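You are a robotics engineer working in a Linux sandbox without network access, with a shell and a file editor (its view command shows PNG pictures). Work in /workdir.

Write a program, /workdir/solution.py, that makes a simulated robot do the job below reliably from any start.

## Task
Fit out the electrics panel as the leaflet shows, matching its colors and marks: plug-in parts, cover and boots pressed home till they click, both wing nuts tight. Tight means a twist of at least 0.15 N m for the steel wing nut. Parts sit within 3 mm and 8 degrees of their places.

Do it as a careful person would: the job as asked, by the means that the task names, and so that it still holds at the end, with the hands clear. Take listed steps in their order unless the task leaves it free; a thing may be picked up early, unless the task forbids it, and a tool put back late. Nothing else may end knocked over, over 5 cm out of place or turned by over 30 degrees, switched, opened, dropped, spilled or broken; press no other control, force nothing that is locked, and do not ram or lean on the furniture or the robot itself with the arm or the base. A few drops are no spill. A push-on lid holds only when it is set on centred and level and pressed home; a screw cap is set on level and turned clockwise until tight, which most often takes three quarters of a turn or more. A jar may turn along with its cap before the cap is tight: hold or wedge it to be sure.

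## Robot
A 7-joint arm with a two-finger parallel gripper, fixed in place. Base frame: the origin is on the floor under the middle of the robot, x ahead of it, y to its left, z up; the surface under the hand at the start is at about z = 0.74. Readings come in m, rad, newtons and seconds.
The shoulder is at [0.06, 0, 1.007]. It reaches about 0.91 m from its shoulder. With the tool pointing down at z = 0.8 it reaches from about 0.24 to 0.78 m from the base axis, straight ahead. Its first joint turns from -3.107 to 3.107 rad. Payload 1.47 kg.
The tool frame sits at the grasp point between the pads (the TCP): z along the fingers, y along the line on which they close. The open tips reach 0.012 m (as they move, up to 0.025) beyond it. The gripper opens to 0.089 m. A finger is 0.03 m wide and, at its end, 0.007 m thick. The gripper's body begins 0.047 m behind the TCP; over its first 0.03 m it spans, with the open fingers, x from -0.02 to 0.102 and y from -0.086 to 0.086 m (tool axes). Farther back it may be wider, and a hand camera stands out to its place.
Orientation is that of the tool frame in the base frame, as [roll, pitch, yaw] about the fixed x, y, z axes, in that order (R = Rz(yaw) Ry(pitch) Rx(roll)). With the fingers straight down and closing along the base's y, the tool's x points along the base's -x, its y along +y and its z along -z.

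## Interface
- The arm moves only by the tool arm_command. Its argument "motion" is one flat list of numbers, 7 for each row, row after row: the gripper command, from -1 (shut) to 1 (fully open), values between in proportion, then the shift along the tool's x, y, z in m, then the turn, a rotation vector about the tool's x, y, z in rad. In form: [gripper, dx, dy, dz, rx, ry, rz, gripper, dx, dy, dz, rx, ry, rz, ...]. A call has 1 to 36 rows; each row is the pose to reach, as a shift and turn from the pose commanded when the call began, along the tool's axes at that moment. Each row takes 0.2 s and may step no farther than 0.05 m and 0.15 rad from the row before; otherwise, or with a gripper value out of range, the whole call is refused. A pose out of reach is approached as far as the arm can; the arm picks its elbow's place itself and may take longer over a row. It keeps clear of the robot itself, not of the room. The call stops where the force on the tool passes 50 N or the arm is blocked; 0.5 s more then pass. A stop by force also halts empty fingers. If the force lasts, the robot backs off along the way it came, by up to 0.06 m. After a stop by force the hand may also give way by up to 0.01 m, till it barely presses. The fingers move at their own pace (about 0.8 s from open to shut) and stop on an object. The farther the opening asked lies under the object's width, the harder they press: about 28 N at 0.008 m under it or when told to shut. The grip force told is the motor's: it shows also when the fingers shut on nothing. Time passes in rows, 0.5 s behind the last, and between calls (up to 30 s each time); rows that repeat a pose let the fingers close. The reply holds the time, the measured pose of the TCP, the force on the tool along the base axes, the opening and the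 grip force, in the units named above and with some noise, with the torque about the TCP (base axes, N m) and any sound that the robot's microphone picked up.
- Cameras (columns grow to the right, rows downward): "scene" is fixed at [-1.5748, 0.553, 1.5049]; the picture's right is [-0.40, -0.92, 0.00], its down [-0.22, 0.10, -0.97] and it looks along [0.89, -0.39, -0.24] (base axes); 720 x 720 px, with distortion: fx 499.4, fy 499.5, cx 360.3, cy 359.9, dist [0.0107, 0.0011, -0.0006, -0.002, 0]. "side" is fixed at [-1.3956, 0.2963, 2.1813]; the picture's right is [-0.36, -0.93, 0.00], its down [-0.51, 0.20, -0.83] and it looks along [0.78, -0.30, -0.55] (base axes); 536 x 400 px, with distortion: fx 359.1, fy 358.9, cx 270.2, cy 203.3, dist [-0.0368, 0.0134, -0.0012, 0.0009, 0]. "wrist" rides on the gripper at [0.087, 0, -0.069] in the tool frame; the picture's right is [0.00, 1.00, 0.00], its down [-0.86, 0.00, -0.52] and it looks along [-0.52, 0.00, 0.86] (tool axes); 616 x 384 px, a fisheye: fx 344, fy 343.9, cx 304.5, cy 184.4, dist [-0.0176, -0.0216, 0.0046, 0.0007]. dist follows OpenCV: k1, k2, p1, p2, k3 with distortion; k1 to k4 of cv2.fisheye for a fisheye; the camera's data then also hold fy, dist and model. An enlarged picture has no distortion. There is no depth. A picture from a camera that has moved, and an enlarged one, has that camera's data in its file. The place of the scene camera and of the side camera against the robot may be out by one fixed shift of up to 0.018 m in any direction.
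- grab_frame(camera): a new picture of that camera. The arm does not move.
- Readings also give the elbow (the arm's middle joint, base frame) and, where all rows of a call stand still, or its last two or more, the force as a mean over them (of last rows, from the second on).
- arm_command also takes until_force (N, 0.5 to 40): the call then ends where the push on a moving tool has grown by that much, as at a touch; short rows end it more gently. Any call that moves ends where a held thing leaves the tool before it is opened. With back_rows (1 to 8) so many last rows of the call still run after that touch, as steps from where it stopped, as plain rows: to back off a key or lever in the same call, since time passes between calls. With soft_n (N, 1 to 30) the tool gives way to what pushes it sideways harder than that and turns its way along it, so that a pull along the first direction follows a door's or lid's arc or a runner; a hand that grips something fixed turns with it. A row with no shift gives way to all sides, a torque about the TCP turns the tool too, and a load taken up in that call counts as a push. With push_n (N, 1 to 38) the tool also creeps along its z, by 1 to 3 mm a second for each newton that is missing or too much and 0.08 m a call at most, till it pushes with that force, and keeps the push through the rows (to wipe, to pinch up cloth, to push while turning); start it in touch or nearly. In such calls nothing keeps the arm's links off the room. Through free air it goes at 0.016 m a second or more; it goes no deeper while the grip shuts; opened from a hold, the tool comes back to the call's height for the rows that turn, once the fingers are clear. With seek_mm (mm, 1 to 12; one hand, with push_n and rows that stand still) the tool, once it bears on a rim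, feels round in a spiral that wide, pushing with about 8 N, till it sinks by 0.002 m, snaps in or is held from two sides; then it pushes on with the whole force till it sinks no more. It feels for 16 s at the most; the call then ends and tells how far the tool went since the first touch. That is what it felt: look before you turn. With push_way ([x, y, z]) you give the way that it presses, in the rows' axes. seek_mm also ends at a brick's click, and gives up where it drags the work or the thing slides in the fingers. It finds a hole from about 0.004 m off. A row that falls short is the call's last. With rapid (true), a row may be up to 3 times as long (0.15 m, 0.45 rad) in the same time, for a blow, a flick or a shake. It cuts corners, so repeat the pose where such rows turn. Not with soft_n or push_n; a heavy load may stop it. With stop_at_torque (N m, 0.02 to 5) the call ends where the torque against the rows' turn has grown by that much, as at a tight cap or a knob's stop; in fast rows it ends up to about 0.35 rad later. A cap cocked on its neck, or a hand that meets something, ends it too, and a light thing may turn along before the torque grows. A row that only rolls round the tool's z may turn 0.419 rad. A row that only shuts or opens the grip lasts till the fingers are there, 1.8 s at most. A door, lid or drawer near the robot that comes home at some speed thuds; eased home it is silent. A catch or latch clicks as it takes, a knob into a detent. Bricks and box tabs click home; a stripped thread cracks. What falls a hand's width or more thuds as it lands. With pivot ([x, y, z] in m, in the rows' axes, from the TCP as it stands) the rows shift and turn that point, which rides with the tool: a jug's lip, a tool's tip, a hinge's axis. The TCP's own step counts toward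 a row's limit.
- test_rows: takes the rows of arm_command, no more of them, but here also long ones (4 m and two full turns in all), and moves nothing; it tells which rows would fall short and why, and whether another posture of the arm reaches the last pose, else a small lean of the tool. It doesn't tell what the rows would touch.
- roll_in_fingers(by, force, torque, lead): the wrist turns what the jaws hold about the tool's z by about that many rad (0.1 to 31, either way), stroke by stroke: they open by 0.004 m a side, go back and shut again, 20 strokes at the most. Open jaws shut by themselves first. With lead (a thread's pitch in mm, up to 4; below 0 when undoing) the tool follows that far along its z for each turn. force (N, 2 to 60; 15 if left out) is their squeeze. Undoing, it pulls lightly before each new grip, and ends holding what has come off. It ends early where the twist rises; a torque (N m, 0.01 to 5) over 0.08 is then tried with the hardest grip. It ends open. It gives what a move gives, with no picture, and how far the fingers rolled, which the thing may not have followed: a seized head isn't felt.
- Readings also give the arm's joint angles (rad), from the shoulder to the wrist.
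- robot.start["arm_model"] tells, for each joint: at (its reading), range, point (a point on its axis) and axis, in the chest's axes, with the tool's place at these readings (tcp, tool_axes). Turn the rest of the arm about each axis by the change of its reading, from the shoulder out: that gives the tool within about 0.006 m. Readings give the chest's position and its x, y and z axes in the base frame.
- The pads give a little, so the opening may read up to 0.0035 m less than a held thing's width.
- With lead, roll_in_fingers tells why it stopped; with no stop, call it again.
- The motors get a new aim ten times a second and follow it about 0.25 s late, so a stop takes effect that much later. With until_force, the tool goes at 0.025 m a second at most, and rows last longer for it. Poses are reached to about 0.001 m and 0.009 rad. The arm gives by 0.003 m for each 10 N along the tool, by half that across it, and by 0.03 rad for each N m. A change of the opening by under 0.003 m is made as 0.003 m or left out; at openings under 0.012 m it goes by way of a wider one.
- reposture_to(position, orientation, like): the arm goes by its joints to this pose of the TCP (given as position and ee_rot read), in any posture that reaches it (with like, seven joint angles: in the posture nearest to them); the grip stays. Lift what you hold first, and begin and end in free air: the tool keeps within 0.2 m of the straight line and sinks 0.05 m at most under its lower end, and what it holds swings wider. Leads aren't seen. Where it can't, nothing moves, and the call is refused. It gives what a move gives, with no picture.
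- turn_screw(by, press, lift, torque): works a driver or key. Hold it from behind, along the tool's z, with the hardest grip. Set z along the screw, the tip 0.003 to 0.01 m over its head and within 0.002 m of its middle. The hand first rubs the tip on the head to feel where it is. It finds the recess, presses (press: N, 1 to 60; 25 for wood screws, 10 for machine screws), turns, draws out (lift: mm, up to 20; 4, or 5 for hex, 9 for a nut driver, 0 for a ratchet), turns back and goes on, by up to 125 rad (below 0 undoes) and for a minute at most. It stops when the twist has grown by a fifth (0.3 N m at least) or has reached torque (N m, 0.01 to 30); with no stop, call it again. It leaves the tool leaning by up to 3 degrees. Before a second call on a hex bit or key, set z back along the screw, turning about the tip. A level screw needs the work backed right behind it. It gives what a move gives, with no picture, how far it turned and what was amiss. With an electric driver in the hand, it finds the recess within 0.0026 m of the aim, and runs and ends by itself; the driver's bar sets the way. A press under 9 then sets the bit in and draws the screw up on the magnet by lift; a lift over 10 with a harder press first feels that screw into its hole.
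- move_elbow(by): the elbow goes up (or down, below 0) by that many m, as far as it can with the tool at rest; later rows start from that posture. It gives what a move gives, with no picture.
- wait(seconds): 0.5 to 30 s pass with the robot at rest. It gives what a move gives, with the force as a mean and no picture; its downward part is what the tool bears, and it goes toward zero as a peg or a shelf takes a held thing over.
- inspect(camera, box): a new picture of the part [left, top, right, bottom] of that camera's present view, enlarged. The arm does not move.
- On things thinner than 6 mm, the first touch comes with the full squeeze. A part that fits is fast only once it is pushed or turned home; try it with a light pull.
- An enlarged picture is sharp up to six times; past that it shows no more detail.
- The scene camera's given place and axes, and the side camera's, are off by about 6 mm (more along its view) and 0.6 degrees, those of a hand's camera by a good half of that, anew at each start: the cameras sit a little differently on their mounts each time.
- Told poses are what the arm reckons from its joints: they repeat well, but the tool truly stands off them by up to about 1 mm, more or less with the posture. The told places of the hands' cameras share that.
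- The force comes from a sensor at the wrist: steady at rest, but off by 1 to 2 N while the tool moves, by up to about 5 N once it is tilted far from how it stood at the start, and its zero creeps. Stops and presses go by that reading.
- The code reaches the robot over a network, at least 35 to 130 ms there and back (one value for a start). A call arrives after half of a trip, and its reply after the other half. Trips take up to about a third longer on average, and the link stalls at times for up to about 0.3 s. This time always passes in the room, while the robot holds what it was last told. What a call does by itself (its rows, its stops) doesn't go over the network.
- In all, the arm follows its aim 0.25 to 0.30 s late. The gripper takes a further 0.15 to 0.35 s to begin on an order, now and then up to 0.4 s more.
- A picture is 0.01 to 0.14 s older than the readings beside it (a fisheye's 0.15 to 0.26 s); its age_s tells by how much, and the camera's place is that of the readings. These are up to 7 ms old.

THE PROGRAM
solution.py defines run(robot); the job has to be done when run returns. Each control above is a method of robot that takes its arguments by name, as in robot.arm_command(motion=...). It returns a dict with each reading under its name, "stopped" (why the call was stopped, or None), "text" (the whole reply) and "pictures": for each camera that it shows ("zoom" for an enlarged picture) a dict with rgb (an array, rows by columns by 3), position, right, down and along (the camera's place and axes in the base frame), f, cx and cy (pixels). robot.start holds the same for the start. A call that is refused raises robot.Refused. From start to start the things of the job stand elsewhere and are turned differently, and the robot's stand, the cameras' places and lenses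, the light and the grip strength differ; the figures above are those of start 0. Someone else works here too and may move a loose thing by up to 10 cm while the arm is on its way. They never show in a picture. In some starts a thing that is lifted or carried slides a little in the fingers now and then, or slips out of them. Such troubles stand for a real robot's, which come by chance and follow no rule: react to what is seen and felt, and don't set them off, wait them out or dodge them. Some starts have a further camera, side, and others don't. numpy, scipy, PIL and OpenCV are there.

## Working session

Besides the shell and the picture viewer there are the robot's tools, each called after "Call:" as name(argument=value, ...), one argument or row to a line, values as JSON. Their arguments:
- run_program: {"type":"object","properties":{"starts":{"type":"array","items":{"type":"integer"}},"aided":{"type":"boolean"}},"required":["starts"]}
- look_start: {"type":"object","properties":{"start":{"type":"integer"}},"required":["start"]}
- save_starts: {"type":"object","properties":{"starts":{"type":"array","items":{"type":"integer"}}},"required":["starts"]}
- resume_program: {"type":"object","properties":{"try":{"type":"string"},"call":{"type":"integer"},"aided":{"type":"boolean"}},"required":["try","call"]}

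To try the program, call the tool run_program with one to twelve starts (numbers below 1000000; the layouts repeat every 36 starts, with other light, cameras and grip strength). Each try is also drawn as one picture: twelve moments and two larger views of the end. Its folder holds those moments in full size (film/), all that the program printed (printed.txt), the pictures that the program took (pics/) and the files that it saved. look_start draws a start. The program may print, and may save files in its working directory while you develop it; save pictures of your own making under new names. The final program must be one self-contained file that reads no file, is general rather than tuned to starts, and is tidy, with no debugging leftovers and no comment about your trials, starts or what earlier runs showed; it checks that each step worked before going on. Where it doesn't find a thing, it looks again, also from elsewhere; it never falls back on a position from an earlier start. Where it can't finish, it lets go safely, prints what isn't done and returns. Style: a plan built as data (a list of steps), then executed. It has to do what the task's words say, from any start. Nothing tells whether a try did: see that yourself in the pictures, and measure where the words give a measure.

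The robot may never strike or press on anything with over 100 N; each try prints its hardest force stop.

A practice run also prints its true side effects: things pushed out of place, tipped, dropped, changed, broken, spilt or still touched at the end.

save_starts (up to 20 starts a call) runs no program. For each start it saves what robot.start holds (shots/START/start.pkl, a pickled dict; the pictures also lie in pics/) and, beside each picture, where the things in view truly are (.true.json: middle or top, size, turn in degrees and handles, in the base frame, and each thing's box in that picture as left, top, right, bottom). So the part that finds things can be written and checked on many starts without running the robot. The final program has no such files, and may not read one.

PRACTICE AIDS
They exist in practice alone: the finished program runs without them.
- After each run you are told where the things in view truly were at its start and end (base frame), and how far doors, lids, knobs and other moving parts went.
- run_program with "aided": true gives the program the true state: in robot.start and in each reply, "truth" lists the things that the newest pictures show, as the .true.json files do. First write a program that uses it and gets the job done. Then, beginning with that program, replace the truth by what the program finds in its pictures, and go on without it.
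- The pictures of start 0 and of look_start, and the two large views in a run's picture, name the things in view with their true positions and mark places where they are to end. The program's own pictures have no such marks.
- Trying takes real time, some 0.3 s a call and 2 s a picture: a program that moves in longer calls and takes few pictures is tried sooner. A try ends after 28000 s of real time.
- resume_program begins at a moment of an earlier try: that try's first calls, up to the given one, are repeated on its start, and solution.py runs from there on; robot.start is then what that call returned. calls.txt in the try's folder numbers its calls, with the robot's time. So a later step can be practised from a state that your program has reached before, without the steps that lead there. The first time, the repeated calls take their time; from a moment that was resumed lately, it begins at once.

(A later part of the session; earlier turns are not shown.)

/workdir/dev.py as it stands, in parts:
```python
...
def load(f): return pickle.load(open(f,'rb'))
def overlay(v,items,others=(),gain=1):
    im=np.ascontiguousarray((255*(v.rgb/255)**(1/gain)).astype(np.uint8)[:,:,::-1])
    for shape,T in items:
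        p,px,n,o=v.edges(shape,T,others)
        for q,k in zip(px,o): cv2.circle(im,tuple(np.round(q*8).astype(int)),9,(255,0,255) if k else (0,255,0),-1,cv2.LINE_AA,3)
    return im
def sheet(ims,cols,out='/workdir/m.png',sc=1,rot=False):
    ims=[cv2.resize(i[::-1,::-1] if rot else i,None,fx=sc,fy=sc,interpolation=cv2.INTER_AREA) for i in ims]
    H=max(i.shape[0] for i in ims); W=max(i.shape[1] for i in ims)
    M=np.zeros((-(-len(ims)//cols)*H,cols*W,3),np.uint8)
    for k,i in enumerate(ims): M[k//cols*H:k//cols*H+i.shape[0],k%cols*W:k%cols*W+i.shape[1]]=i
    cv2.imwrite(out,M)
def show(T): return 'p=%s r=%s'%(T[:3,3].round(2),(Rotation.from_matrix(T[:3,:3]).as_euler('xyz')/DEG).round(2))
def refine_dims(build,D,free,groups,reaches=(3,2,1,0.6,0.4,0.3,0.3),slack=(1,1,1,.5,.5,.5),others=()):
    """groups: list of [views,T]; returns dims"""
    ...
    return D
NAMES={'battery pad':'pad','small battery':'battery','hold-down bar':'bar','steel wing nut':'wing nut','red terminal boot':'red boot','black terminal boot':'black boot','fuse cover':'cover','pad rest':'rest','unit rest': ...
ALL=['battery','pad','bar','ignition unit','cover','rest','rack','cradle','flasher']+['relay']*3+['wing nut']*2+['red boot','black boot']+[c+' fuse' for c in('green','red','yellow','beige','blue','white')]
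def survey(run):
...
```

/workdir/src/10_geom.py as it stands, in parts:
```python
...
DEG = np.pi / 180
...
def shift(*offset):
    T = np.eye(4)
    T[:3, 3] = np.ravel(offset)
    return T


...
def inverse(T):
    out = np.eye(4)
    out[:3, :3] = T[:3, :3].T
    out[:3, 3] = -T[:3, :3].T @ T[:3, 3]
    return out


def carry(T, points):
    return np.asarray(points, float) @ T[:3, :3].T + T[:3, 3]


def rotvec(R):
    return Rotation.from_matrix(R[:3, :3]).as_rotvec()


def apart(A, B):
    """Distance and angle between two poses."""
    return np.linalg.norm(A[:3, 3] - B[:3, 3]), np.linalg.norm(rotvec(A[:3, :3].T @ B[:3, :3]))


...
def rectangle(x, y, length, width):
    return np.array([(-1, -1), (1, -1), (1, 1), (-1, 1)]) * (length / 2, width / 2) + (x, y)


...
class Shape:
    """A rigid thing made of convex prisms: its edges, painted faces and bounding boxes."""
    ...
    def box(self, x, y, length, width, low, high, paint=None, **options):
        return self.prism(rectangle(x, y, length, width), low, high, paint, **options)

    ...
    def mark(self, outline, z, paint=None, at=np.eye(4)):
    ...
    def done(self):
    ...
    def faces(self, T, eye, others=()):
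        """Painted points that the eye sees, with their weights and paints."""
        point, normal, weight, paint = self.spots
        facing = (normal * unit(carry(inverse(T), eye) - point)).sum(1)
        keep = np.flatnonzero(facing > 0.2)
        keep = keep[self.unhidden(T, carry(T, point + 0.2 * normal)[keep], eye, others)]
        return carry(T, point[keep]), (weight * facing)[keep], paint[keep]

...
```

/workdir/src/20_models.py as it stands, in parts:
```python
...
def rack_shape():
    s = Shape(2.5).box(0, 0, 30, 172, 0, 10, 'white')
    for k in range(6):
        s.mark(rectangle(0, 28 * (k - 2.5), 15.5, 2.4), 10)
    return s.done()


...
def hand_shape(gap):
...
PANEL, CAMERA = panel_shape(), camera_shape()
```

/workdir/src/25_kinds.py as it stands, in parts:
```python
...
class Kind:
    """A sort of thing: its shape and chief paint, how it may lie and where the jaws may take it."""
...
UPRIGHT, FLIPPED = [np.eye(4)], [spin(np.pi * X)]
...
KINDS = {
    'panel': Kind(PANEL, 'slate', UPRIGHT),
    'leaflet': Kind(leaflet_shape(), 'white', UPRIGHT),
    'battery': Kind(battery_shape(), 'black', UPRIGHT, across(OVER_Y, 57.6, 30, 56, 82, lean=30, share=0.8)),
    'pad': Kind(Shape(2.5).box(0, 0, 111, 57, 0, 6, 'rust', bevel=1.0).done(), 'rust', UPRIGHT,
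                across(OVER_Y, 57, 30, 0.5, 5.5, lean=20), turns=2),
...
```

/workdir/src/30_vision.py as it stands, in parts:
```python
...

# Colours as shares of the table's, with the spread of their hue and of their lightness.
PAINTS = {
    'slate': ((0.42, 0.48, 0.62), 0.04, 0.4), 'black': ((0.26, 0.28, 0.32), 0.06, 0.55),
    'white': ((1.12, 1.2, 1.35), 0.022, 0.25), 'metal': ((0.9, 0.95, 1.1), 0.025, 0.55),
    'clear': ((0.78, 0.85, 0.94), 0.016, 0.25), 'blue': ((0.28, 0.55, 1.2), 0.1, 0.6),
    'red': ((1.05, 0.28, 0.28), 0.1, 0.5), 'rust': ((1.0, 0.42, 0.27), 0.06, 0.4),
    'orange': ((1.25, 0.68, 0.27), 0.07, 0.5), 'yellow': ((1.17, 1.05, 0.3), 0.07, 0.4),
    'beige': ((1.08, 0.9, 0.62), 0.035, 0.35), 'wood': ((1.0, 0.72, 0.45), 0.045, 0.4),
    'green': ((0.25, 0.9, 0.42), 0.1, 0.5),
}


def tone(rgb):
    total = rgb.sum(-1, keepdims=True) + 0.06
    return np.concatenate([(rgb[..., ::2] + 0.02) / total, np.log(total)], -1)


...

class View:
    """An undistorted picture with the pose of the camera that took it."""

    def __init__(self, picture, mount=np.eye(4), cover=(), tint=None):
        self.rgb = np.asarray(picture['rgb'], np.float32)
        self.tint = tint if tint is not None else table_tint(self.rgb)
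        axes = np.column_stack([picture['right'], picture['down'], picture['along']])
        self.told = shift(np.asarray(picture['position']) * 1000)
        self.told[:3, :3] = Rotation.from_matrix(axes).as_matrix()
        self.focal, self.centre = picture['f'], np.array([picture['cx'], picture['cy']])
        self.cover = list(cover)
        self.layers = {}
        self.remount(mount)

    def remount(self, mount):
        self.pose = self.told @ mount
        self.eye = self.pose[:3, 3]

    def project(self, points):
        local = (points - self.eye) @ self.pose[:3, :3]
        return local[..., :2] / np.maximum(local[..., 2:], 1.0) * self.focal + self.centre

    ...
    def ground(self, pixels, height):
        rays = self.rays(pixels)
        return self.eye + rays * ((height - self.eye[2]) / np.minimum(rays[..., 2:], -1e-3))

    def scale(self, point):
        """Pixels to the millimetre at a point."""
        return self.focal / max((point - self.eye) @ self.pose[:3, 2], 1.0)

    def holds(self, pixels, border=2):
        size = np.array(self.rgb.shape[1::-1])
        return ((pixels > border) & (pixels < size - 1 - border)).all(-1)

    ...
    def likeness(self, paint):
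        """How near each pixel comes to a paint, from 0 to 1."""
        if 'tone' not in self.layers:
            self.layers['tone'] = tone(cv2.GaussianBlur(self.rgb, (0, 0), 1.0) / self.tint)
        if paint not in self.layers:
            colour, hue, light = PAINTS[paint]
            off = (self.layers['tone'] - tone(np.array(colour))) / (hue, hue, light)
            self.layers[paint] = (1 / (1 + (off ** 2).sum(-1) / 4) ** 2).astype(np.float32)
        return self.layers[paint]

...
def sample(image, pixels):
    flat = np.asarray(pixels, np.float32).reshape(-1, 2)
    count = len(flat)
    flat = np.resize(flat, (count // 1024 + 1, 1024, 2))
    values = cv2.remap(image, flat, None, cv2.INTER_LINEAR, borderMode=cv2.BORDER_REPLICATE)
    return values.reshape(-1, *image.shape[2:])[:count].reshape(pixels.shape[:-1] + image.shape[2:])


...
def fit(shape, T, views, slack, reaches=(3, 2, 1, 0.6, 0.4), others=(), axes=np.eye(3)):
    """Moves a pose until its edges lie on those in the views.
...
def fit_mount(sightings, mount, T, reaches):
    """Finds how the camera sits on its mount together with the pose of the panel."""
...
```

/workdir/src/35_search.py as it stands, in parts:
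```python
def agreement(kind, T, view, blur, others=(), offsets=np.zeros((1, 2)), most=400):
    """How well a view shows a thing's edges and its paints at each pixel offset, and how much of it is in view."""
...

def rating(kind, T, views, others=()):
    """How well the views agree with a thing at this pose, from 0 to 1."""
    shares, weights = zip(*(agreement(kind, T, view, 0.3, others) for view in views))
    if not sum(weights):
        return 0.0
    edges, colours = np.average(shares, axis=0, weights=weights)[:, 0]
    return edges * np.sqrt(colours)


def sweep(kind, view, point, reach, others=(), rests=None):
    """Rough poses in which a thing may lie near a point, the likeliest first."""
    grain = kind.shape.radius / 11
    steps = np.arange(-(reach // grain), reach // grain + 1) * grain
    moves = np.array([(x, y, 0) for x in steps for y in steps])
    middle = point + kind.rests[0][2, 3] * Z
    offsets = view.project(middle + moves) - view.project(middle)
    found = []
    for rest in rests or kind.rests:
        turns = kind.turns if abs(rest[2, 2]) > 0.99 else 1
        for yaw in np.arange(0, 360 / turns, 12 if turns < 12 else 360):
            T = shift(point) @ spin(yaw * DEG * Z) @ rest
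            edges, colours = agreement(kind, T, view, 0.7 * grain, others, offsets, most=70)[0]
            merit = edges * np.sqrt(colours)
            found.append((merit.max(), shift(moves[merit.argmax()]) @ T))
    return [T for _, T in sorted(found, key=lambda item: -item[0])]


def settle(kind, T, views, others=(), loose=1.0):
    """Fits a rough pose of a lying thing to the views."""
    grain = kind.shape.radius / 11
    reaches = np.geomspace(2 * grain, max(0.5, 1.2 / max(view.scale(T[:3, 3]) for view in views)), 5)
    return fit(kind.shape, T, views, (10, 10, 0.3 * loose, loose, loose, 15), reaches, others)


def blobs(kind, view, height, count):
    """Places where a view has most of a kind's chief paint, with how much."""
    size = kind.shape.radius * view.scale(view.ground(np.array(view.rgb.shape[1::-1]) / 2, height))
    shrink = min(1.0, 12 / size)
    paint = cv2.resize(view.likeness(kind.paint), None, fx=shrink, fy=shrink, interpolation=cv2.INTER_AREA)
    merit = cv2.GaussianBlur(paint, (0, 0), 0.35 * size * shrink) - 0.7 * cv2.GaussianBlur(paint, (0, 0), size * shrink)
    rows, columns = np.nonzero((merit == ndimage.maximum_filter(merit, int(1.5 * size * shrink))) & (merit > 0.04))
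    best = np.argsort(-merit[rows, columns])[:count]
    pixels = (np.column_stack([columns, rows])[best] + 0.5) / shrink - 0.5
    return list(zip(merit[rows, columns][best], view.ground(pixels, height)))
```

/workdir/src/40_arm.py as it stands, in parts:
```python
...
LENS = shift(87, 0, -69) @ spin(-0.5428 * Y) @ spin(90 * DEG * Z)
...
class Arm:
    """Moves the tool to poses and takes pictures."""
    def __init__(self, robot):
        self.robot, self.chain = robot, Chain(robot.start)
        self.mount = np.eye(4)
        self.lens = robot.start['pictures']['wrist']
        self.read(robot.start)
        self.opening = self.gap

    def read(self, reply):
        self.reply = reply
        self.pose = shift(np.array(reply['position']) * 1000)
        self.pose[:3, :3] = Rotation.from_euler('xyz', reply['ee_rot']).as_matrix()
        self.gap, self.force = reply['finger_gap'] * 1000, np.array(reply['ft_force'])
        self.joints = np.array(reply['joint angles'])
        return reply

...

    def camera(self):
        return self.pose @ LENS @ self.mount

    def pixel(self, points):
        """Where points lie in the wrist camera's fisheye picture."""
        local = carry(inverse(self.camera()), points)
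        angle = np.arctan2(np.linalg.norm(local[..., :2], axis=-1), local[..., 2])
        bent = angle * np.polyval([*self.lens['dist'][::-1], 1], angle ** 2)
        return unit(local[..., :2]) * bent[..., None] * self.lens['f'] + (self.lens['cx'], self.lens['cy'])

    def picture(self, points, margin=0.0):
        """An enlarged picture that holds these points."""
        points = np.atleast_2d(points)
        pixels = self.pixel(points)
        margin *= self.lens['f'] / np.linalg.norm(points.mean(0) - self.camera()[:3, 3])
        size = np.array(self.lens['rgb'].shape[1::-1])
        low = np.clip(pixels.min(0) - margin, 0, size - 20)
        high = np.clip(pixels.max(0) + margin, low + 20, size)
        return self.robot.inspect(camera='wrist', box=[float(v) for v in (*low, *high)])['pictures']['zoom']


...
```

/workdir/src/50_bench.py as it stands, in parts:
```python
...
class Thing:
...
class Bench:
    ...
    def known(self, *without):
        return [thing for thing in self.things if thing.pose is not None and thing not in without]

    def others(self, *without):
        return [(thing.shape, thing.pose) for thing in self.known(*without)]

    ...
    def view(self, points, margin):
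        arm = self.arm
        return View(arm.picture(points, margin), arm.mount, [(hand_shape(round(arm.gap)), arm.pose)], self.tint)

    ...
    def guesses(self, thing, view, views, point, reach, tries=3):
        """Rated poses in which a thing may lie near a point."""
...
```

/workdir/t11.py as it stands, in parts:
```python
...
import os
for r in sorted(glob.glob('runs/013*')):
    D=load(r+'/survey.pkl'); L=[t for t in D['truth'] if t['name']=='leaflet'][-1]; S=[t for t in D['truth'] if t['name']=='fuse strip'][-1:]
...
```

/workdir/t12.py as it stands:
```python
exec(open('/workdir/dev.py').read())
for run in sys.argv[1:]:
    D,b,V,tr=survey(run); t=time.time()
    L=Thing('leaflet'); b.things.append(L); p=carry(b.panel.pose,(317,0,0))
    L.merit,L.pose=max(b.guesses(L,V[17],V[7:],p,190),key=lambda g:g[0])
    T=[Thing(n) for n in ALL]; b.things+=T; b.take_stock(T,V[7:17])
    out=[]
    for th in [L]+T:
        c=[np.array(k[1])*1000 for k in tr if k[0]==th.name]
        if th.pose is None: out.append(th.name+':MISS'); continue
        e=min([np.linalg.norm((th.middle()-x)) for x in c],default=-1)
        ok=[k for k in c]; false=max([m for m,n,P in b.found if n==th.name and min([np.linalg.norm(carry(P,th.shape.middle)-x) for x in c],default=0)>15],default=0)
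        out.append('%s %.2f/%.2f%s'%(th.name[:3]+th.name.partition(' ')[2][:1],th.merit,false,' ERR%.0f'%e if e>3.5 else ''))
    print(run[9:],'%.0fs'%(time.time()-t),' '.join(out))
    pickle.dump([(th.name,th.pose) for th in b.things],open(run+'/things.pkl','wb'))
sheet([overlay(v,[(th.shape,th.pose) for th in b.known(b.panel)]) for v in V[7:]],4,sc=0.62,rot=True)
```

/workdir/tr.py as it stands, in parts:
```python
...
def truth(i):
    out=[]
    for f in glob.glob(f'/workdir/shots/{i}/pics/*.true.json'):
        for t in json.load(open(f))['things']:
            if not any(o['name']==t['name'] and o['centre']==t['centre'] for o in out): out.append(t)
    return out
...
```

```bash
cd /workdir && cat > t13.py <<'E'
exec(open('/workdir/dev.py').read())
for run in sorted(glob.glob('runs/013*')):
    D,b,V,tr=survey(run); L=D['log']
    S=[(V[k],PANEL,None) for k in (1,2,3,4)]; F=[]
    for k in (5,6): V[k].cover=[]; F.append((V[k],hand_shape(round(L[k]['gap'],1)),L[k]['tool']))
    def rep(tag,m,T):
        for v in V: v.remount(m)
        d=[(fit(PANEL,T,[v],(3,3,.01,.01,.01,.3),(3,2,1,.6))[:3,3]-T[:3,3])[:2] for v in V[1:5]+V[10:14]]
        print(run[9:],tag,m[:3,3].round(1),(rotvec(m)/DEG).round(2),show(T),'rate %.2f'%rating(KINDS['panel'],T,V[1:5]),np.linalg.norm(d,axis=1).round(1))
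    rep('run',D['mount'],D['panel'])
    m,T=fit_mount(S+[(v,PANEL,None) for v in V[10:14]],D['mount'],D['panel'],(4,3,2,1.5,1,.7,.5)); rep('pan',m,T)
E
python3 t13.py
```

```text
start1 run [ 0.6  1.7 -1.4] [ 0.04  0.15 -0.12] p=[470.91 -32.77 740.2 ] r=[-0.08 -0.13  0.09] rate 0.73 [0.1 0.  0.6 0.  2.1 0.5 0.7 0.6]
start1 pan [-0.1  2.1 -1.5] [0.11 0.25 0.03] p=[470.95 -32.77 740.13] r=[-0.06 -0.19 -0.01] rate 0.73 [0.2 0.1 0.5 0.  2.6 0.5 0.  0.4]
start10 run [-0.5  0.4 -6.5] [-0.06  0.33 -0.32] p=[426.6  379.41 740.85] r=[-0.06 -0.1  45.25] rate 0.71 [1.  0.1 0.2 0.1 0.8 1.5 1.8 0.3]
start10 pan [ 0.   1.7 -6.8] [ 0.09  0.23 -0.19] p=[426.61 379.26 741.26] r=[-0.16 -0.06 45.1 ] rate 0.71 [0.8 0.1 0.2 0.1 0.2 1.9 2.2 0.2]
start11 run [-0.7  1.  -2.7] [-0.09 -0.1  -0.43] p=[532.03 344.07 740.38] r=[-0.08 -0.17 45.02] rate 0.70 [0.5 0.2 0.1 1.1 1.6 0.8 0.6 0.1]
start11 pan [ 0.2  2.4 -4.2] [ 0.02 -0.29 -0.43] p=[531.63 344.2  741.02] r=[-0.07 -0.25 44.96] rate 0.68 [0.9 0.1 0.1 1.7 1.5 0.7 0.  0. ]
start16 run [-1.8  1.1 -0. ] [-0.03  0.28 -0.09] p=[358.81 379.32 739.72] r=[-0.16 -0.19 45.23] rate 0.55 [2.2 0.2 0.1 1.8 2.2 1.5 0.7 2.5]
start16 pan [-0.   2.  -0.1] [ 0.   -0.2   0.02] p=[357.43 379.6  739.69] r=[ 0.02 -0.18 44.93] rate 0.59 [2.5 0.1 0.1 1.4 0.  0.3 0.2 2.1]
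start23 run [-3.4 -1.1  7.8] [-0.05  0.36  0.28] p=[519.81  18.7  739.  ] r=[ 0.11 -0.    0.07] rate 0.69 [0.1 0.6 1.5 0.1 1.3 1.2 1.1 1.1]
start23 pan [-4.1  0.4  7.4] [0.17 0.38 0.68] p=[519.8   18.4  739.11] r=[-0.   -0.18 -0.23] rate 0.70 [0.4 0.2 1.2 0.2 1.2 0.  0.1 1. ]
start27 run [-1.1  0.1  3.3] [ 0.02  0.24 -0.02] p=[426.75 379.39 743.15] r=[ 0.05 -0.14 45.06] rate 0.67 [3.  0.6 0.3 0.  2.  0.9 1.4 0.4]
start27 pan [0.7 2.3 3.5] [ 0.37 -0.04  0.02] p=[426.63 379.51 742.75] r=[-0.03 -0.25 44.96] rate 0.66 [2.5 0.9 0.  0.  0.9 0.1 0.3 0.3]
start28 run [-1.  -2.9 -2. ] [-0.1  -0.27  0.14] p=[497.32 308.48 738.85] r=[-0.06 -0.07 44.65] rate 0.74 [0.2 0.2 0.3 0.2 1.5 0.2 0.7 1.4]
start28 pan [-0.6 -2.8 -1.8] [-0.05 -0.29 -0.1 ] p=[497.45 308.62 738.59] r=[-0.15 -0.18 44.91] rate 0.73 [0.5 0.1 0.2 0.1 0.7 0.2 0.  0.2]
start4 run [ 2.6  0.2 -0.2] [-0.02 -0.04 -0.08] p=[391.47 416.69 737.14] r=[-0.04 -0.26 44.77] rate 0.69 [1.7 1.2 0.1 0.  1.7 0.3 0.8 0.8]
start4 pan [2.4 1.  0.1] [ 0.14  0.01 -0.19] p=[391.56 416.65 736.68] r=[-0.04 -0.25 44.89] rate 0.68 [2.2 1.1 0.2 0.  1.9 0.7 0.1 0.2]
start5 run [-2.1 -2.2  6.6] [-0.15  0.37 -0.04] p=[498.56 308.25 739.3 ] r=[-0.34 -0.13 45.36] rate 0.71 [0.3 0.9 0.3 0.1 2.1 1.1 0.8 2.5]
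start5 pan [-0.5 -1.1  6.7] [0.02 0.1  0.07] p=[498.54 308.22 739.44] r=[-0.33 -0.16 45.1 ] rate 0.71 [0.1 0.8 0.4 0.  1.3 0.2 0.1 2.3]
start9 run [-1.8 -1.1 -1.7] [-0.25  0.2   0.18] p=[419.71  15.28 742.9 ] r=[-0.02  0.34  0.28] rate 0.60 [0.3 0.3 0.1 0.7 2.8 0.4 1.1 1. ]
start9 pan [-2.4  1.1 -1.9] [-0.    0.16  0.1 ] p=[419.13  16.04 742.66] r=[-0.14  0.15  0.29] rate 0.60 [0.9 0.2 0.2 0.  2.3 0.2 0.2 0.7]
```

```bash
cd /workdir && cat > t14.py <<'E'
exec(open('/workdir/dev.py').read())
for run in ['runs/013_start16','runs/013_start27','runs/013_start1']:
    D,b,V,tr=survey(run); L=D['log']
    print(run,np.array([np.array(apart(v.told,P['tool']@LENS))*[1,57.3] for v,P in zip(V,L)]).T, [round(P.get('age_s',0),2) for P in L][:5])
    for k in (1,2,3,4):
        T=fit(PANEL,D['panel'],[V[k]],(9,9,9,3,3,3),(4,3,2,1,.6,.4)); E=inverse(V[k].pose)@D['panel']@inverse(T)@V[k].pose
        print('  cam err',E[:3,3],rotvec(E)/DEG,'%.2f'%rating(KINDS['panel'],T,[V[k]]),L[k]['q'])
print(list(L[0]))
E
python3 t14.py; head -12 runs/013_start16/calls.txt | cut -c1-200
```

```text
runs/013_start16 [[0.51 0.73 0.72 0.61 0.69 0.36 0.36 0.55 0.69 0.79 0.79 0.45 0.52 0.78 0.63 0.5  0.82 0.23]
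 [0.11 0.08 0.17 0.1  0.05 0.09 0.09 0.11 0.05 0.09 0.07 0.11 0.15 0.05 0.13 0.12 0.13 0.13]] [0.19, 0.17, 0.19, 0.19, 0.19]
  cam err [-0.73  0.05  2.12] [-0.45 -0.19 -0.04] 0.79 [ 1.15 -0.05  0.17  1.98 -0.32  1.26 -1.36]
  cam err [ 3.58 -4.01 -0.57] [-0.59 -0.54 -0.15] 0.73 [ 0.89 -0.44  0.04  2.38 -0.04  0.86  0.17]
  cam err [ 1.15 -0.08  0.  ] [-0.01 -0.16 -0.03] 0.77 [0.86 0.93 0.03 0.46 0.   2.02 0.1 ]
  cam err [ 1.59 -2.26 -2.8 ] [-0.18 -0.34 -0.33] 0.37 [ 0.56 -0.21 -0.07  2.15  0.33  1.16  1.59]
runs/013_start27 [[0.74 0.67 0.54 0.87 0.55 0.4  0.4  0.47 0.84 0.78 0.9  0.67 1.25 0.68 0.61 0.93 0.88 1.11]
 [0.05 0.02 0.09 0.11 0.09 0.13 0.13 0.15 0.07 0.09 0.08 0.1  0.13 0.05 0.07 0.06 0.02 0.06]] [0.18, 0.18, 0.18, 0.17, 0.18]
  cam err [-0.13  2.36  1.11] [ 0.02 -0.17  0.16] 0.76 [ 1.09  0.02  0.11  1.91 -0.34  1.22 -1.49]
  cam err [ 2.45 -0.97 -0.06] [-0.14 -0.44 -0.16] 0.72 [ 0.8  -0.28  0.01  2.24 -0.01  0.84  0.03]
  cam err [ 1.89 -1.96  0.01] [-0.29 -0.24  0.04] 0.74 [ 0.79  0.34  0.02  1.39 -0.    1.42  0.02]
  cam err [ 0.76 -0.69  0.4 ] [-0.09 -0.11 -0.06] 0.76 [ 0.62 -0.   -0.2   1.93  0.34  1.2   1.52]
runs/013_start1 [[0.8  0.76 0.42 0.67 0.99 0.35 0.35 0.79 0.81 0.77 1.21 0.67 0.43 0.6  0.28 0.37 0.5  0.62]
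 [0.14 0.19 0.07 0.07 0.12 0.08 0.08 0.13 0.07 0.07 0.35 0.41 0.05 0.09 0.04 0.08 0.07 0.02]] [0.24, 0.24, 0.22, 0.23, 0.24]
  cam err [-1.04 -1.32  0.3 ] [-0.17  0.15 -0.04] 0.76 [ 0.42 -0.39  0.02  2.31 -0.33  1.24 -1.46]
  cam err [ 0.75 -2.96 -1.31] [-0.48 -0.13  0.04] 0.69 [-0.08 -0.72 -0.01  2.55  0.03  0.96 -0.1 ]
  cam err [-1.93  1.55 -0.47] [0.21 0.36 0.04] 0.72 [-0.06  0.42  0.01  1.29 -0.02  1.69 -0.04]
  cam err [ 0.69  0.36 -0.28] [ 0.04 -0.1   0.01] 0.76 [-0.52 -0.3  -0.05  2.23  0.31  1.27  1.35]
['position', 'right', 'down', 'along', 'f', 'cx', 'cy', 'age_s', 'rgb', 'tool', 'gap', 'q']
1 3.6 s reposture_to
2 3.7 s inspect
3 7.9 s reposture_to
4 8.1 s inspect
5 10.7 s reposture_to
6 10.8 s inspect
7 12.6 s reposture_to
8 14.8 s reposture_to
9 14.9 s inspect
10 17.8 s reposture_to
11 17.9 s inspect
12 21.4 s reposture_to
```

```bash
cd /workdir && python3 - <<'E'
s=open('src/40_arm.py').read()
s=s.replace('''        self.read(robot.start)
        self.opening = self.gap
''','''        self.read(robot.start)
        self.opening, self.seat = self.gap, inverse(self.pose) @ camera_pose(self.lens)
''')
s=s.replace('''        self.reply = reply
''','''        self.reply, self.still = reply, False
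''')
s=s.replace('''        return self.pose @ LENS @ self.mount''','''        return self.pose @ self.seat @ self.mount''')
s=s.replace('''        points = np.atleast_2d(points)
        pixels = self.pixel(points)''','''        self.rest()
        points = np.atleast_2d(points)
        pixels = self.pixel(points)''')
s=s.replace('''    def camera(self):''','''    def rest(self):
        if not self.still:
            self.read(self.robot.wait(seconds=0.5))
            self.still = True

    def camera(self):''')
open('src/40_arm.py','w').write(s)
s=open('src/30_vision.py').read()
s=s.replace('''        axes = np.column_stack([picture['right'], picture['down'], picture['along']])
        self.told = shift(np.asarray(picture['position']) * 1000)
        self.told[:3, :3] = Rotation.from_matrix(axes).as_matrix()
''','''        self.told = camera_pose(picture)
''')
s=s.replace('''class View:''','''def camera_pose(picture):
    T = shift(np.asarray(picture['position']) * 1000)
    T[:3, :3] = Rotation.from_matrix(np.column_stack([picture[axis] for axis in ('right', 'down', 'along')])).as_matrix()
    return T


class View:''')
open('src/30_vision.py','w').write(s)
s=open('src/50_bench.py').read()
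s=s.replace('''        return View(arm.picture(points, margin), arm.mount, [(hand_shape(round(arm.gap)), arm.pose)], self.tint)''','''        picture = arm.picture(points, margin)
        return View(picture, arm.mount, [(hand_shape(round(arm.gap)), arm.pose)], self.tint)''')
open('src/50_bench.py','w').write(s)
s=open('src/35_search.py').read()
a=s.index('def rating'); b=s.index('def sweep')
s=s[:a]+'''def rating(kind, T, views, others=(), play=0.8):
    """How well the views agree with a thing at this pose, from 0 to 1; each view may be off by some play."""
    total, weight = np.zeros(2), 1e-6
    for view in views:
        steps = np.linspace(-play, play, 5) * view.scale(T[:3, 3])
        shares, seen = agreement(kind, T, view, 0.3, others, np.array(list(itertools.product(steps, steps))), 200)
        total, weight = total + seen * shares[:, shares[0].argmax()], weight + seen
    return total[0] / weight * np.sqrt(total[1] / weight)


'''+s[b:]
open('src/35_search.py','w').write(s)
E
cat > t15.py <<'E'
exec(open('/workdir/dev.py').read())
C={}
for run in sys.argv[2:]:
    D,b,V,tr=survey(run); V=V[7:17]; L=[]
    for (n,c),t in sorted(tr.items(),key=lambda k:ALL.index(k[0][0]) if k[0][0] in ALL else 99):
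        if n not in ALL: continue
        th=Thing(n); p=np.array(c)*1000; v=min(V,key=lambda v:np.abs(v.project(p)-308).max())
        if not v.holds(v.project(p),20): print(run,n,'outside'); continue
        m,T=max(b.guesses(th,v,V,p,th.shape.radius*.2+3,5),key=lambda g:g[0]); th.pose=T; b.things.append(th); L.append((n,T,m))
    for th in b.known(b.panel):
        for v in V:
            P=fit(th.shape,th.pose,[v],(2,2,.01,.01,.01,.01),(2,1)); s,w,pa=th.shape.faces(P,v.eye,b.others(th)+v.cover); px=v.project(s); k=v.holds(px)
            for c,ww,q in zip(sample(cv2.GaussianBlur(v.rgb,(0,0),1),px[k])/v.tint,w[k],pa[k]): C.setdefault((q,th.name.split()[-1]),[]).append([*c,ww])
    pickle.dump(L,open(run+'/label.pkl','wb')); print(run[9:],np.array(b.tints)[7:17,1].round(),' '.join('%s %.2f'%(n[:5],m) for n,T,m in L if m<0.55))
pickle.dump(C,open(sys.argv[1],'wb'))
E
python3 t15.py c1.pkl runs/013_start{1,4,5,9,10} > a.txt & python3 t15.py c2.pkl runs/013_start{11,16,27,28,23} ; wait; cat a.txt
cat > t16.py <<'E'
exec(open('/workdir/dev.py').read())
A,B=load('c1.pkl'),load('c2.pkl')
for k in sorted(A):
    c=np.array(A[k]+B.get(k,[])); c=c[np.random.choice(len(c),3000,p=c[:,3]/c[:,3].sum()),:3]; t=tone(c)
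    print('%-18s'%' '.join(k),np.median(c,0),'spread',(np.diff(np.percentile(t,[16,84],axis=0),axis=0)[0]/2).round(3).tolist(),'tone',np.median(t,0).round(3).tolist())
E
python3 t16.py
```

```text
start11 [150. 157. 171. 160. 195. 172. 167. 149. 157. 151.] rest 0.41 rack 0.46 cradl 0.46 yello 0.45 beige 0.48
start16 [142. 163. 163. 164. 178. 160. 153. 165. 159. 147.] wing  0.50 wing  0.49 red f 0.51 beige 0.51
start27 [143. 156. 165. 144. 184. 147. 152. 179. 146. 160.] red f 0.52 beige 0.50 white 0.43
start28 [155. 162. 153. 140. 193. 167. 149. 147. 130. 150.] wing  0.54
start23 [159. 166. 157. 154. 191. 170. 167. 179. 149. 168.] red f 0.40
start1 [157. 176. 185. 184. 195. 172. 167. 175. 150. 170.] green 0.53 red f 0.52 beige 0.50
start4 [140. 150. 160. 161. 167. 155. 143. 176. 136. 141.] yello 0.53 beige 0.41
start5 [152. 148. 159. 146. 168. 161. 175. 165. 153. 159.] wing  0.49 green 0.41 red f 0.34 beige 0.53
start9 [159. 163. 165. 169. 193. 174. 176. 170. 165. 173.] relay 0.49 wing  0.37 wing  0.55 green 0.36 red f 0.53 yello 0.48 beige 0.39 blue  0.47
start10 [147. 141. 146. 142. 159. 137. 148. 139. 134. 132.] red f 0.50
beige fuse         [1.13 1.   0.81] spread [0.013, 0.017, 0.113] tone [0.382, 0.278, 1.094]
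black battery      [0.32 0.33 0.37] spread [0.037, 0.047, 0.376] tone [0.311, 0.369, 0.074]
black boot         [0.21 0.21 0.24] spread [0.014, 0.021, 0.167] tone [0.311, 0.371, -0.316]
black flasher      [0.44 0.23 0.13] spread [0.055, 0.048, 0.345] tone [0.524, 0.167, -0.2]
black relay        [0.33 0.35 0.41] spread [0.005, 0.006, 0.168] tone [0.305, 0.375, 0.129]
blue fuse          [0.5  0.74 1.35] spread [0.035, 0.038, 0.146] tone [0.199, 0.511, 0.96]
blue unit          [0.21 0.43 0.96] spread [0.012, 0.024, 0.34] tone [0.141, 0.592, 0.545]
green fuse         [0.42 0.94 0.61] spread [0.034, 0.015, 0.188] tone [0.22, 0.315, 0.692]
metal bar          [1.15 1.23 1.42] spread [0.003, 0.003, 0.122] tone [0.303, 0.375, 1.349]
metal flasher      [1.2  1.25 1.47] spread [0.007, 0.008, 0.3] tone [0.305, 0.373, 1.38]
metal fuse         [1.27 1.35 1.59] spread [0.008, 0.01, 0.226] tone [0.302, 0.376, 1.452]
metal nut          [1.12 1.21 1.44] spread [0.007, 0.01, 0.373] tone [0.3, 0.378, 1.342]
metal relay        [1.15 1.22 1.46] spread [0.006, 0.009, 0.319] tone [0.302, 0.377, 1.355]
orange flasher     [1.14 0.62 0.19] spread [0.049, 0.052, 0.19] tone [0.576, 0.105, 0.687]
red battery        [1.08 0.3  0.32] spread [0.082, 0.043, 0.108] tone [0.627, 0.192, 0.567]
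red boot           [1.01 0.23 0.23] spread [0.035, 0.02, 0.229] tone [0.668, 0.168, 0.419]
red fuse           [1.07 0.41 0.46] spread [0.065, 0.038, 0.239] tone [0.543, 0.244, 0.689]
rust pad           [0.84 0.37 0.27] spread [0.016, 0.011, 0.078] tone [0.561, 0.189, 0.433]
white fuse         [1.25 1.32 1.5 ] spread [0.002, 0.003, 0.059] tone [0.308, 0.368, 1.415]
white relay        [0.66 0.66 0.67] spread [0.005, 0.007, 0.196] tone [0.325, 0.346, 0.717]
yellow fuse        [1.23 1.14 0.51] spread [0.032, 0.054, 0.128] tone [0.426, 0.178, 1.083]
```

```bash
cd /workdir && sed -i 's/for k in sorted(A):/for k in sorted(set(B)-set(A)):/; s/A\[k\]+B.get(k,\[\])/B[k]/' t16.py && python3 t16.py && cat > t17.py <<'E'
exec(open('/workdir/dev.py').read())
ims=[]
for run in sys.argv[1:]:
    D,b,V,tr=survey(run); V=V[7:17]
    for n,T,m in load(run+'/label.pkl'):
        if m<0.53:
            S=KINDS[n].shape; p=carry(T,S.middle); v=min(V,key=lambda v:np.abs(v.project(p)-308).max()); c=v.project(p); r=S.radius*v.scale(p)*1.5; z=90/r
            P=dict(rgb=cv2.warpAffine(v.rgb,np.array([[z,0,90-z*c[0]],[0,z,90-z*c[1]]]),(180,180),flags=cv2.INTER_CUBIC).clip(0,255),position=v.eye/1000,right=v.pose[:3,0],down=v.pose[:3,1],along=v.pose[:3,2],f=v.focal*z,cx=(v.centre[0]-c[0])*z+90,cy=(v.centre[1]-c[1])*z+90)
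            ims.append(overlay(View(P),[(S,T)]))
sheet(ims,8)
E
python3 t17.py runs/013_start{5,9,11,16,27}
```

```text
clear cover        [0.78 0.81 0.86] spread [0.004, 0.004, 0.076] tone [0.319, 0.35, 0.914]
white rack         [1.15 1.21 1.38] spread [0.0, 0.001, 0.028] tone [0.309, 0.367, 1.336]
wood cradle        [0.86 0.7  0.53] spread [0.011, 0.012, 0.234] tone [0.409, 0.256, 0.77]
wood rest          [0.54 0.43 0.32] spread [0.045, 0.049, 0.334] tone [0.413, 0.252, 0.3]
```

View /workdir/m.png

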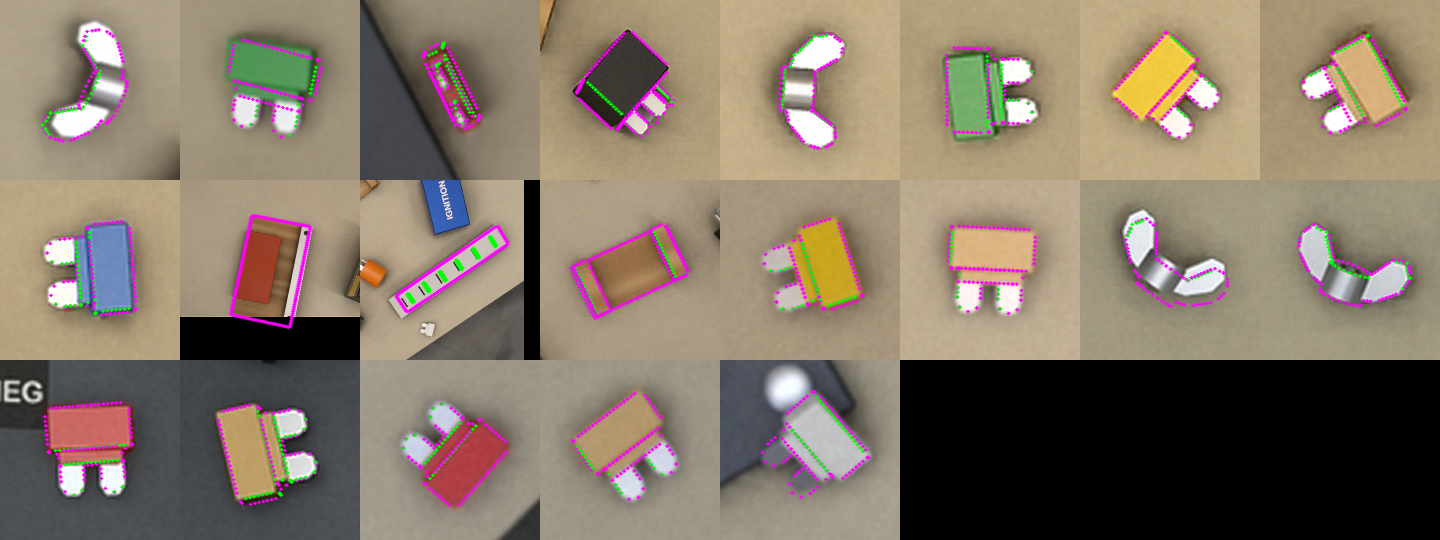

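```bash
cd /workdir && python3 - <<'E'
import pickle,glob
for r in glob.glob('runs/01[23]*/survey.pkl'):
    t=[t for t in pickle.load(open(r,'rb'))['truth'] if t['name']=='fuse strip']
    if t: print(t[0]); break
s=open('src/30_vision.py').read()
a=s.index('# Colours as'); b=s.index('def tone')
s=s[:a]+'''# Colours as shares of the table's, with the spread of their hue and of their lightness.
PAINTS = {
    'slate': ((0.42, 0.48, 0.62), 0.035, 0.4), 'black': ((0.28, 0.29, 0.34), 0.035, 0.5),
    'white': ((1.15, 1.21, 1.38), 0.016, 0.3), 'metal': ((1.0, 1.06, 1.25), 0.018, 0.6),
    'clear': ((0.78, 0.81, 0.87), 0.011, 0.3), 'blue': ((0.33, 0.58, 1.17), 0.035, 0.6),
    'red': ((1.05, 0.32, 0.34), 0.035, 0.5), 'rust': ((0.87, 0.37, 0.27), 0.035, 0.4),
    'orange': ((1.14, 0.62, 0.19), 0.035, 0.5), 'yellow': ((1.2, 1.1, 0.42), 0.022, 0.4),
    'beige': ((1.11, 0.96, 0.73), 0.012, 0.35), 'wood': ((0.82, 0.65, 0.47), 0.016, 0.5),
    'green': ((0.37, 0.92, 0.56), 0.04, 0.5),
}


'''+s[b:]
s=s.replace('''            off = (self.layers['tone'] - tone(np.array(colour))) / (hue, hue, light)
''','''            glare = (tone(np.array(colour)) - tone(np.array(PAINTS['white'][0])))[:2]
            spread = np.diag([hue, hue, light]) ** 2
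            spread[:2, :2] += np.outer(glare, glare) * 0.22 ** 2
            off = (self.layers['tone'] - tone(np.array(colour))) @ np.linalg.cholesky(np.linalg.inv(spread))
''')
open('src/30_vision.py','w').write(s)
E
cat > t18.py <<'E'
exec(open('/workdir/dev.py').read())
mount,TP=load('cal1.pkl')
def rack(l=30,w=190,h=10,p=30,sl=15.5,sw=2.2):
    s=Shape(2.5).box(0,0,l,w,0,h,'white')
    for k in range(6): s.mark(rectangle(0,(k-2.5)*p,sl,sw),h)
    return s.done()
V=[View(load(f'runs/009_start1/rack{k}.pkl'),mount) for k in range(4)]
K=Kind(rack(),'white',UPRIGHT,turns=2); T=settle(K,sweep(K,V[0],np.array([312,-315,740.]),30)[0],V)
refine_dims(rack,dict(l=30,w=190,h=10,p=30,sl=15.5,sw=2.2),['l','w','h','p'],[[[v],T] for v in V],(6,4,3,2,1,.6,.4))
E
python3 t18.py
```

```text
{'name': 'fuse strip', 'centre': [0.629, 0.035, 0.747], 'size': [0.184, 0.034, 0.014], 'yaw': -45.0, 'tilt': 0, 'foot_top_z': [0.74, 0.754]}
{'l': 33.98, 'w': 185.15, 'h': 13.05, 'p': 30.14} rms 0.120
```

```bash
cd /workdir && python3 - <<'E'
s=open('src/20_models.py').read()
s=s.replace("Shape(2.5).box(0, 0, 30, 172, 0, 10, 'white')","Shape(2.5).box(0, 0, 34, 184, 0, 14, 'white')").replace("s.mark(rectangle(0, 28 * (k - 2.5), 15.5, 2.4), 10)","s.mark(rectangle(0, 30 * (k - 2.5), 15.5, 2.2), 14)")
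open('src/20_models.py','w').write(s)
s=open('src/35_search.py').read()
s=s.replace("    size = kind.shape.radius * view.scale(view.ground(np.array(view.rgb.shape[1::-1]) / 2, height))","    size = 0.7 * np.sqrt(np.ptp(carry(kind.rests[0], kind.shape.hull)[:, :2], axis=0).prod())\n    size *= view.scale(view.ground(np.array(view.rgb.shape[1::-1]) / 2, height))")
open('src/35_search.py','w').write(s)
E
grep -n "184\|0.7 \* np.sqrt\|glare" src/*.py | head
python3 t12.py runs/013_start{1,4,5,9,10} > a.txt & python3 t12.py runs/013_start{11,16,27,28,23} ; wait; cat a.txt
```

```text
src/20_models.py:84:    s = Shape(2.5).box(0, 0, 34, 184, 0, 14, 'white')
src/30_vision.py:85:            glare = (tone(np.array(colour)) - tone(np.array(PAINTS['white'][0])))[:2]
src/30_vision.py:87:            spread[:2, :2] += np.outer(glare, glare) * 0.22 ** 2
src/35_search.py:55:    size = 0.7 * np.sqrt(np.ptp(carry(kind.rests[0], kind.shape.hull)[:, :2], axis=0).prod())
start11 43s lea 0.66/0.00 bat 0.67/0.24 pad 0.86/0.09 bar 0.39/0.39 ERR705 ignu 0.78/0.36 cov 0.86/0.76 res 0.40/0.40 ERR17 rac 0.87/0.66 cra 0.69/0.24 fla 0.69/0.18 rel 0.76/0.52 ERR4 rel 0.71/0.52 rel 0.67/0.52 wing nut:MISS wing nut:MISS redb 0.77/0.59 blab 0.78/0.35 gref 0.60/0.44 redf 0.59/0.35 yelf 0.45/0.40 beif 0.57/0.43 bluf 0.53/0.53 ERR9 whif 0.72/0.72
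start16 40s lea 0.73/0.00 bat 0.53/0.45 ERR4 pad 0.87/0.10 ERR6 bar 0.41/0.42 ERR661 ignu 0.64/0.00 cov 0.70/0.00 rest:MISS rac 0.85/0.00 cra 0.53/0.00 fla 0.73/0.00 rel 0.74/0.60 ERR5 rel 0.61/0.60 ERR4 rel 0.60/0.60 ERR419 wing nut:MISS wing nut:MISS redb 0.72/0.64 ERR4 blab 0.59/0.47 gref 0.56/0.50 ERR4 redf 0.61/0.61 ERR434 yelf 0.70/0.38 ERR4 beif 0.61/0.39 ERR5 bluf 0.72/0.41 ERR4 whif 0.85/0.85 ERR430
start27 37s lea 0.34/0.00 bat 0.76/0.48 ERR4 pad 0.81/0.08 ERR4 bar 0.43/0.52 ERR673 ignu 0.72/0.36 ERR4 cov 0.80/0.00 rest:MISS rac 0.96/0.00 cra 0.69/0.00 fla 0.72/0.38 rel 0.75/0.36 ERR5 rel 0.60/0.36 rel 0.56/0.36 wing nut:MISS wing nut:MISS redb 0.77/0.69 ERR4 blab 0.82/0.45 gref 0.64/0.48 redf 0.56/0.52 ERR4 yelf 0.43/0.43 ERR430 beif 0.61/0.39 ERR4 bluf 0.52/0.52 ERR148 whif 0.74/0.74 ERR274
start28 33s lea 0.60/0.00 bat 0.63/0.58 pad 0.87/0.24 bar:MISS ignu 0.69/0.00 cov 0.79/0.00 rest:MISS rac 0.96/0.00 cra 0.72/0.00 fla 0.86/0.00 rel 0.84/0.45 rel 0.77/0.45 ERR4 rel 0.53/0.45 wing nut:MISS wing nut:MISS redb 0.72/0.66 blab 0.68/0.48 gref 0.65/0.41 redf 0.62/0.36 yelf 0.66/0.34 beif 0.68/0.47 bluf 0.65/0.43 whif 0.75/0.75 ERR625
start23 36s lea 0.39/0.00 bat 0.68/0.43 pad 0.84/0.08 bar:MISS ignu 0.77/0.00 cov 0.66/0.00 rest:MISS rac 0.89/0.00 cra 0.72/0.00 fla 0.76/0.00 rel 0.73/0.53 rel 0.70/0.53 rel 0.70/0.53 wing nut:MISS wing nut:MISS redb 0.77/0.55 blab 0.89/0.42 gref 0.74/0.50 redf 0.40/0.64 ERR523 yelf 0.66/0.30 beif 0.66/0.45 bluf 0.80/0.48 whif 0.79/0.71
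start1 43s lea 0.19/0.00 bat 0.67/0.27 pad 0.87/0.15 bar 0.41/0.41 ERR650 ignu 0.38/0.00 cov 0.88/0.00 res 0.36/0.00 rac 0.96/0.00 cra 0.66/0.00 fla 0.74/0.00 rel 0.76/0.42 rel 0.74/0.42 rel 0.72/0.42 wing nut:MISS wing nut:MISS redb 0.73/0.63 blab 0.88/0.34 gref 0.55/0.45 redf 0.53/0.38 yelf 0.65/0.40 beif 0.59/0.48 bluf 0.36/0.44 ERR447 whif 0.74/0.58
start4 42s lea 0.24/0.00 bat 0.69/0.52 pad 0.89/0.08 bar 0.47/0.47 ERR642 ignu 0.60/0.36 ERR6 cov 0.90/0.00 res 0.31/0.00 rac 0.96/0.00 cra 0.53/0.00 fla 0.66/0.32 ERR4 rel 0.73/0.49 rel 0.66/0.49 rel 0.64/0.49 ERR4 winn 0.35/0.35 ERR154 winn 0.32/0.35 ERR420 redb 0.63/0.61 blab 0.82/0.47 ERR4 gref 0.67/0.50 ERR6 redf 0.64/0.39 ERR5 yelf 0.61/0.43 ERR4 beif 0.59/0.45 ERR4 bluf 0.50/0.50 ERR143 whif 0.77/0.77 ERR410
start5 38s lea 0.51/0.00 bat 0.69/0.59 pad 0.85/0.12 bar 0.31/0.48 ERR314 ignu 0.58/0.00 cov 0.75/0.00 rest:MISS rac 0.94/0.00 cra 0.39/0.00 fla 0.70/0.39 rel 0.51/0.31 ERR4 rel 0.47/0.31 ERR9 rel 0.31/0.31 ERR128 winn 0.32/0.32 ERR134 wing nut:MISS redb 0.76/0.56 blab 0.87/0.53 gref 0.78/0.78 ERR376 redf 0.43/0.50 ERR189 yelf 0.63/0.45 beif 0.69/0.69 ERR293 bluf 0.55/0.50 whif 0.68/0.66
start9 36s lea 0.41/0.00 bat 0.76/0.34 ERR5 pad 0.86/0.08 ERR4 bar 0.47/0.47 ERR385 ignu 0.75/0.00 cov 0.76/0.00 res 0.40/0.00 rac 0.68/0.00 cra 0.73/0.00 fla 0.65/0.00 rel 0.61/0.33 ERR6 rel 0.48/0.33 ERR5 rel 0.47/0.33 ERR7 winn 0.34/0.34 ERR200 winn 0.32/0.34 ERR330 redb 0.67/0.67 ERR325 blab 0.70/0.44 ERR5 gref 0.51/0.51 ERR331 redf 0.54/0.44 ERR5 yelf 0.53/0.34 beif 0.49/0.39 ERR5 bluf 0.49/0.49 ERR127 whif 0.63/0.63 ERR291
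start10 38s lea 0.36/0.00 bat 0.63/0.55 pad 0.89/0.15 bar 0.46/0.49 ERR596 ignu 0.65/0.00 cov 0.73/0.00 rest:MISS rac 0.89/0.00 cra 0.75/0.00 fla 0.67/0.00 rel 0.81/0.29 rel 0.73/0.29 rel 0.72/0.29 wing nut:MISS wing nut:MISS redb 0.67/0.59 blab 0.80/0.64 gref 0.66/0.46 redf 0.54/0.60 yelf 0.72/0.42 beif 0.60/0.46 bluf 0.64/0.48 whif 0.65/0.63
```

```bash
cd /workdir && cat > t19.py <<'E'
exec(open('/workdir/dev.py').read())
ims=[]
for run in sorted(glob.glob('runs/013*')):
    D,b,V,tr=survey(run); T=dict(load(run+'/things.pkl'))['leaflet']; P=inverse(D['panel'])@T
    c=[carry(inverse(D['panel']),np.array(k[1])*1000).round() for k in tr if k[0]=='leaflet']
    print(run[9:],show(P),c)
    ims.append(overlay(V[17],[(KINDS['leaflet'].shape,T)]))
sheet(ims,5,sc=0.45,rot=True)
E
python3 t19.py
```

```text
start1 p=[324.42 127.77   0.51] r=[-4.6   0.43  1.36] []
start10 p=[386.34  50.52   2.05] r=[ 2.61 -9.73 -7.76] []
start11 p=[322.71 -61.83   2.66] r=[0.26 2.51 0.84] []
start16 p=[323.34  16.5    1.5 ] r=[0.2  3.67 7.77] []
start23 p=[270.68  81.52   0.47] r=[ 0.42 -1.56 -9.47] []
start27 p=[279.42 128.31   0.64] r=[  2.95  -2.27 -16.15] []
start28 p=[311.13 -67.79   2.92] r=[ 1.07  2.76 -4.12] []
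start4 p=[296.95 110.48   0.05] r=[-5.12  0.87  4.07] []
start5 p=[330.08  32.32  -1.13] r=[-0.99  3.48 -8.41] []
start9 p=[381.17  31.89   4.76] r=[ 3.65 -8.85 -2.16] []
```

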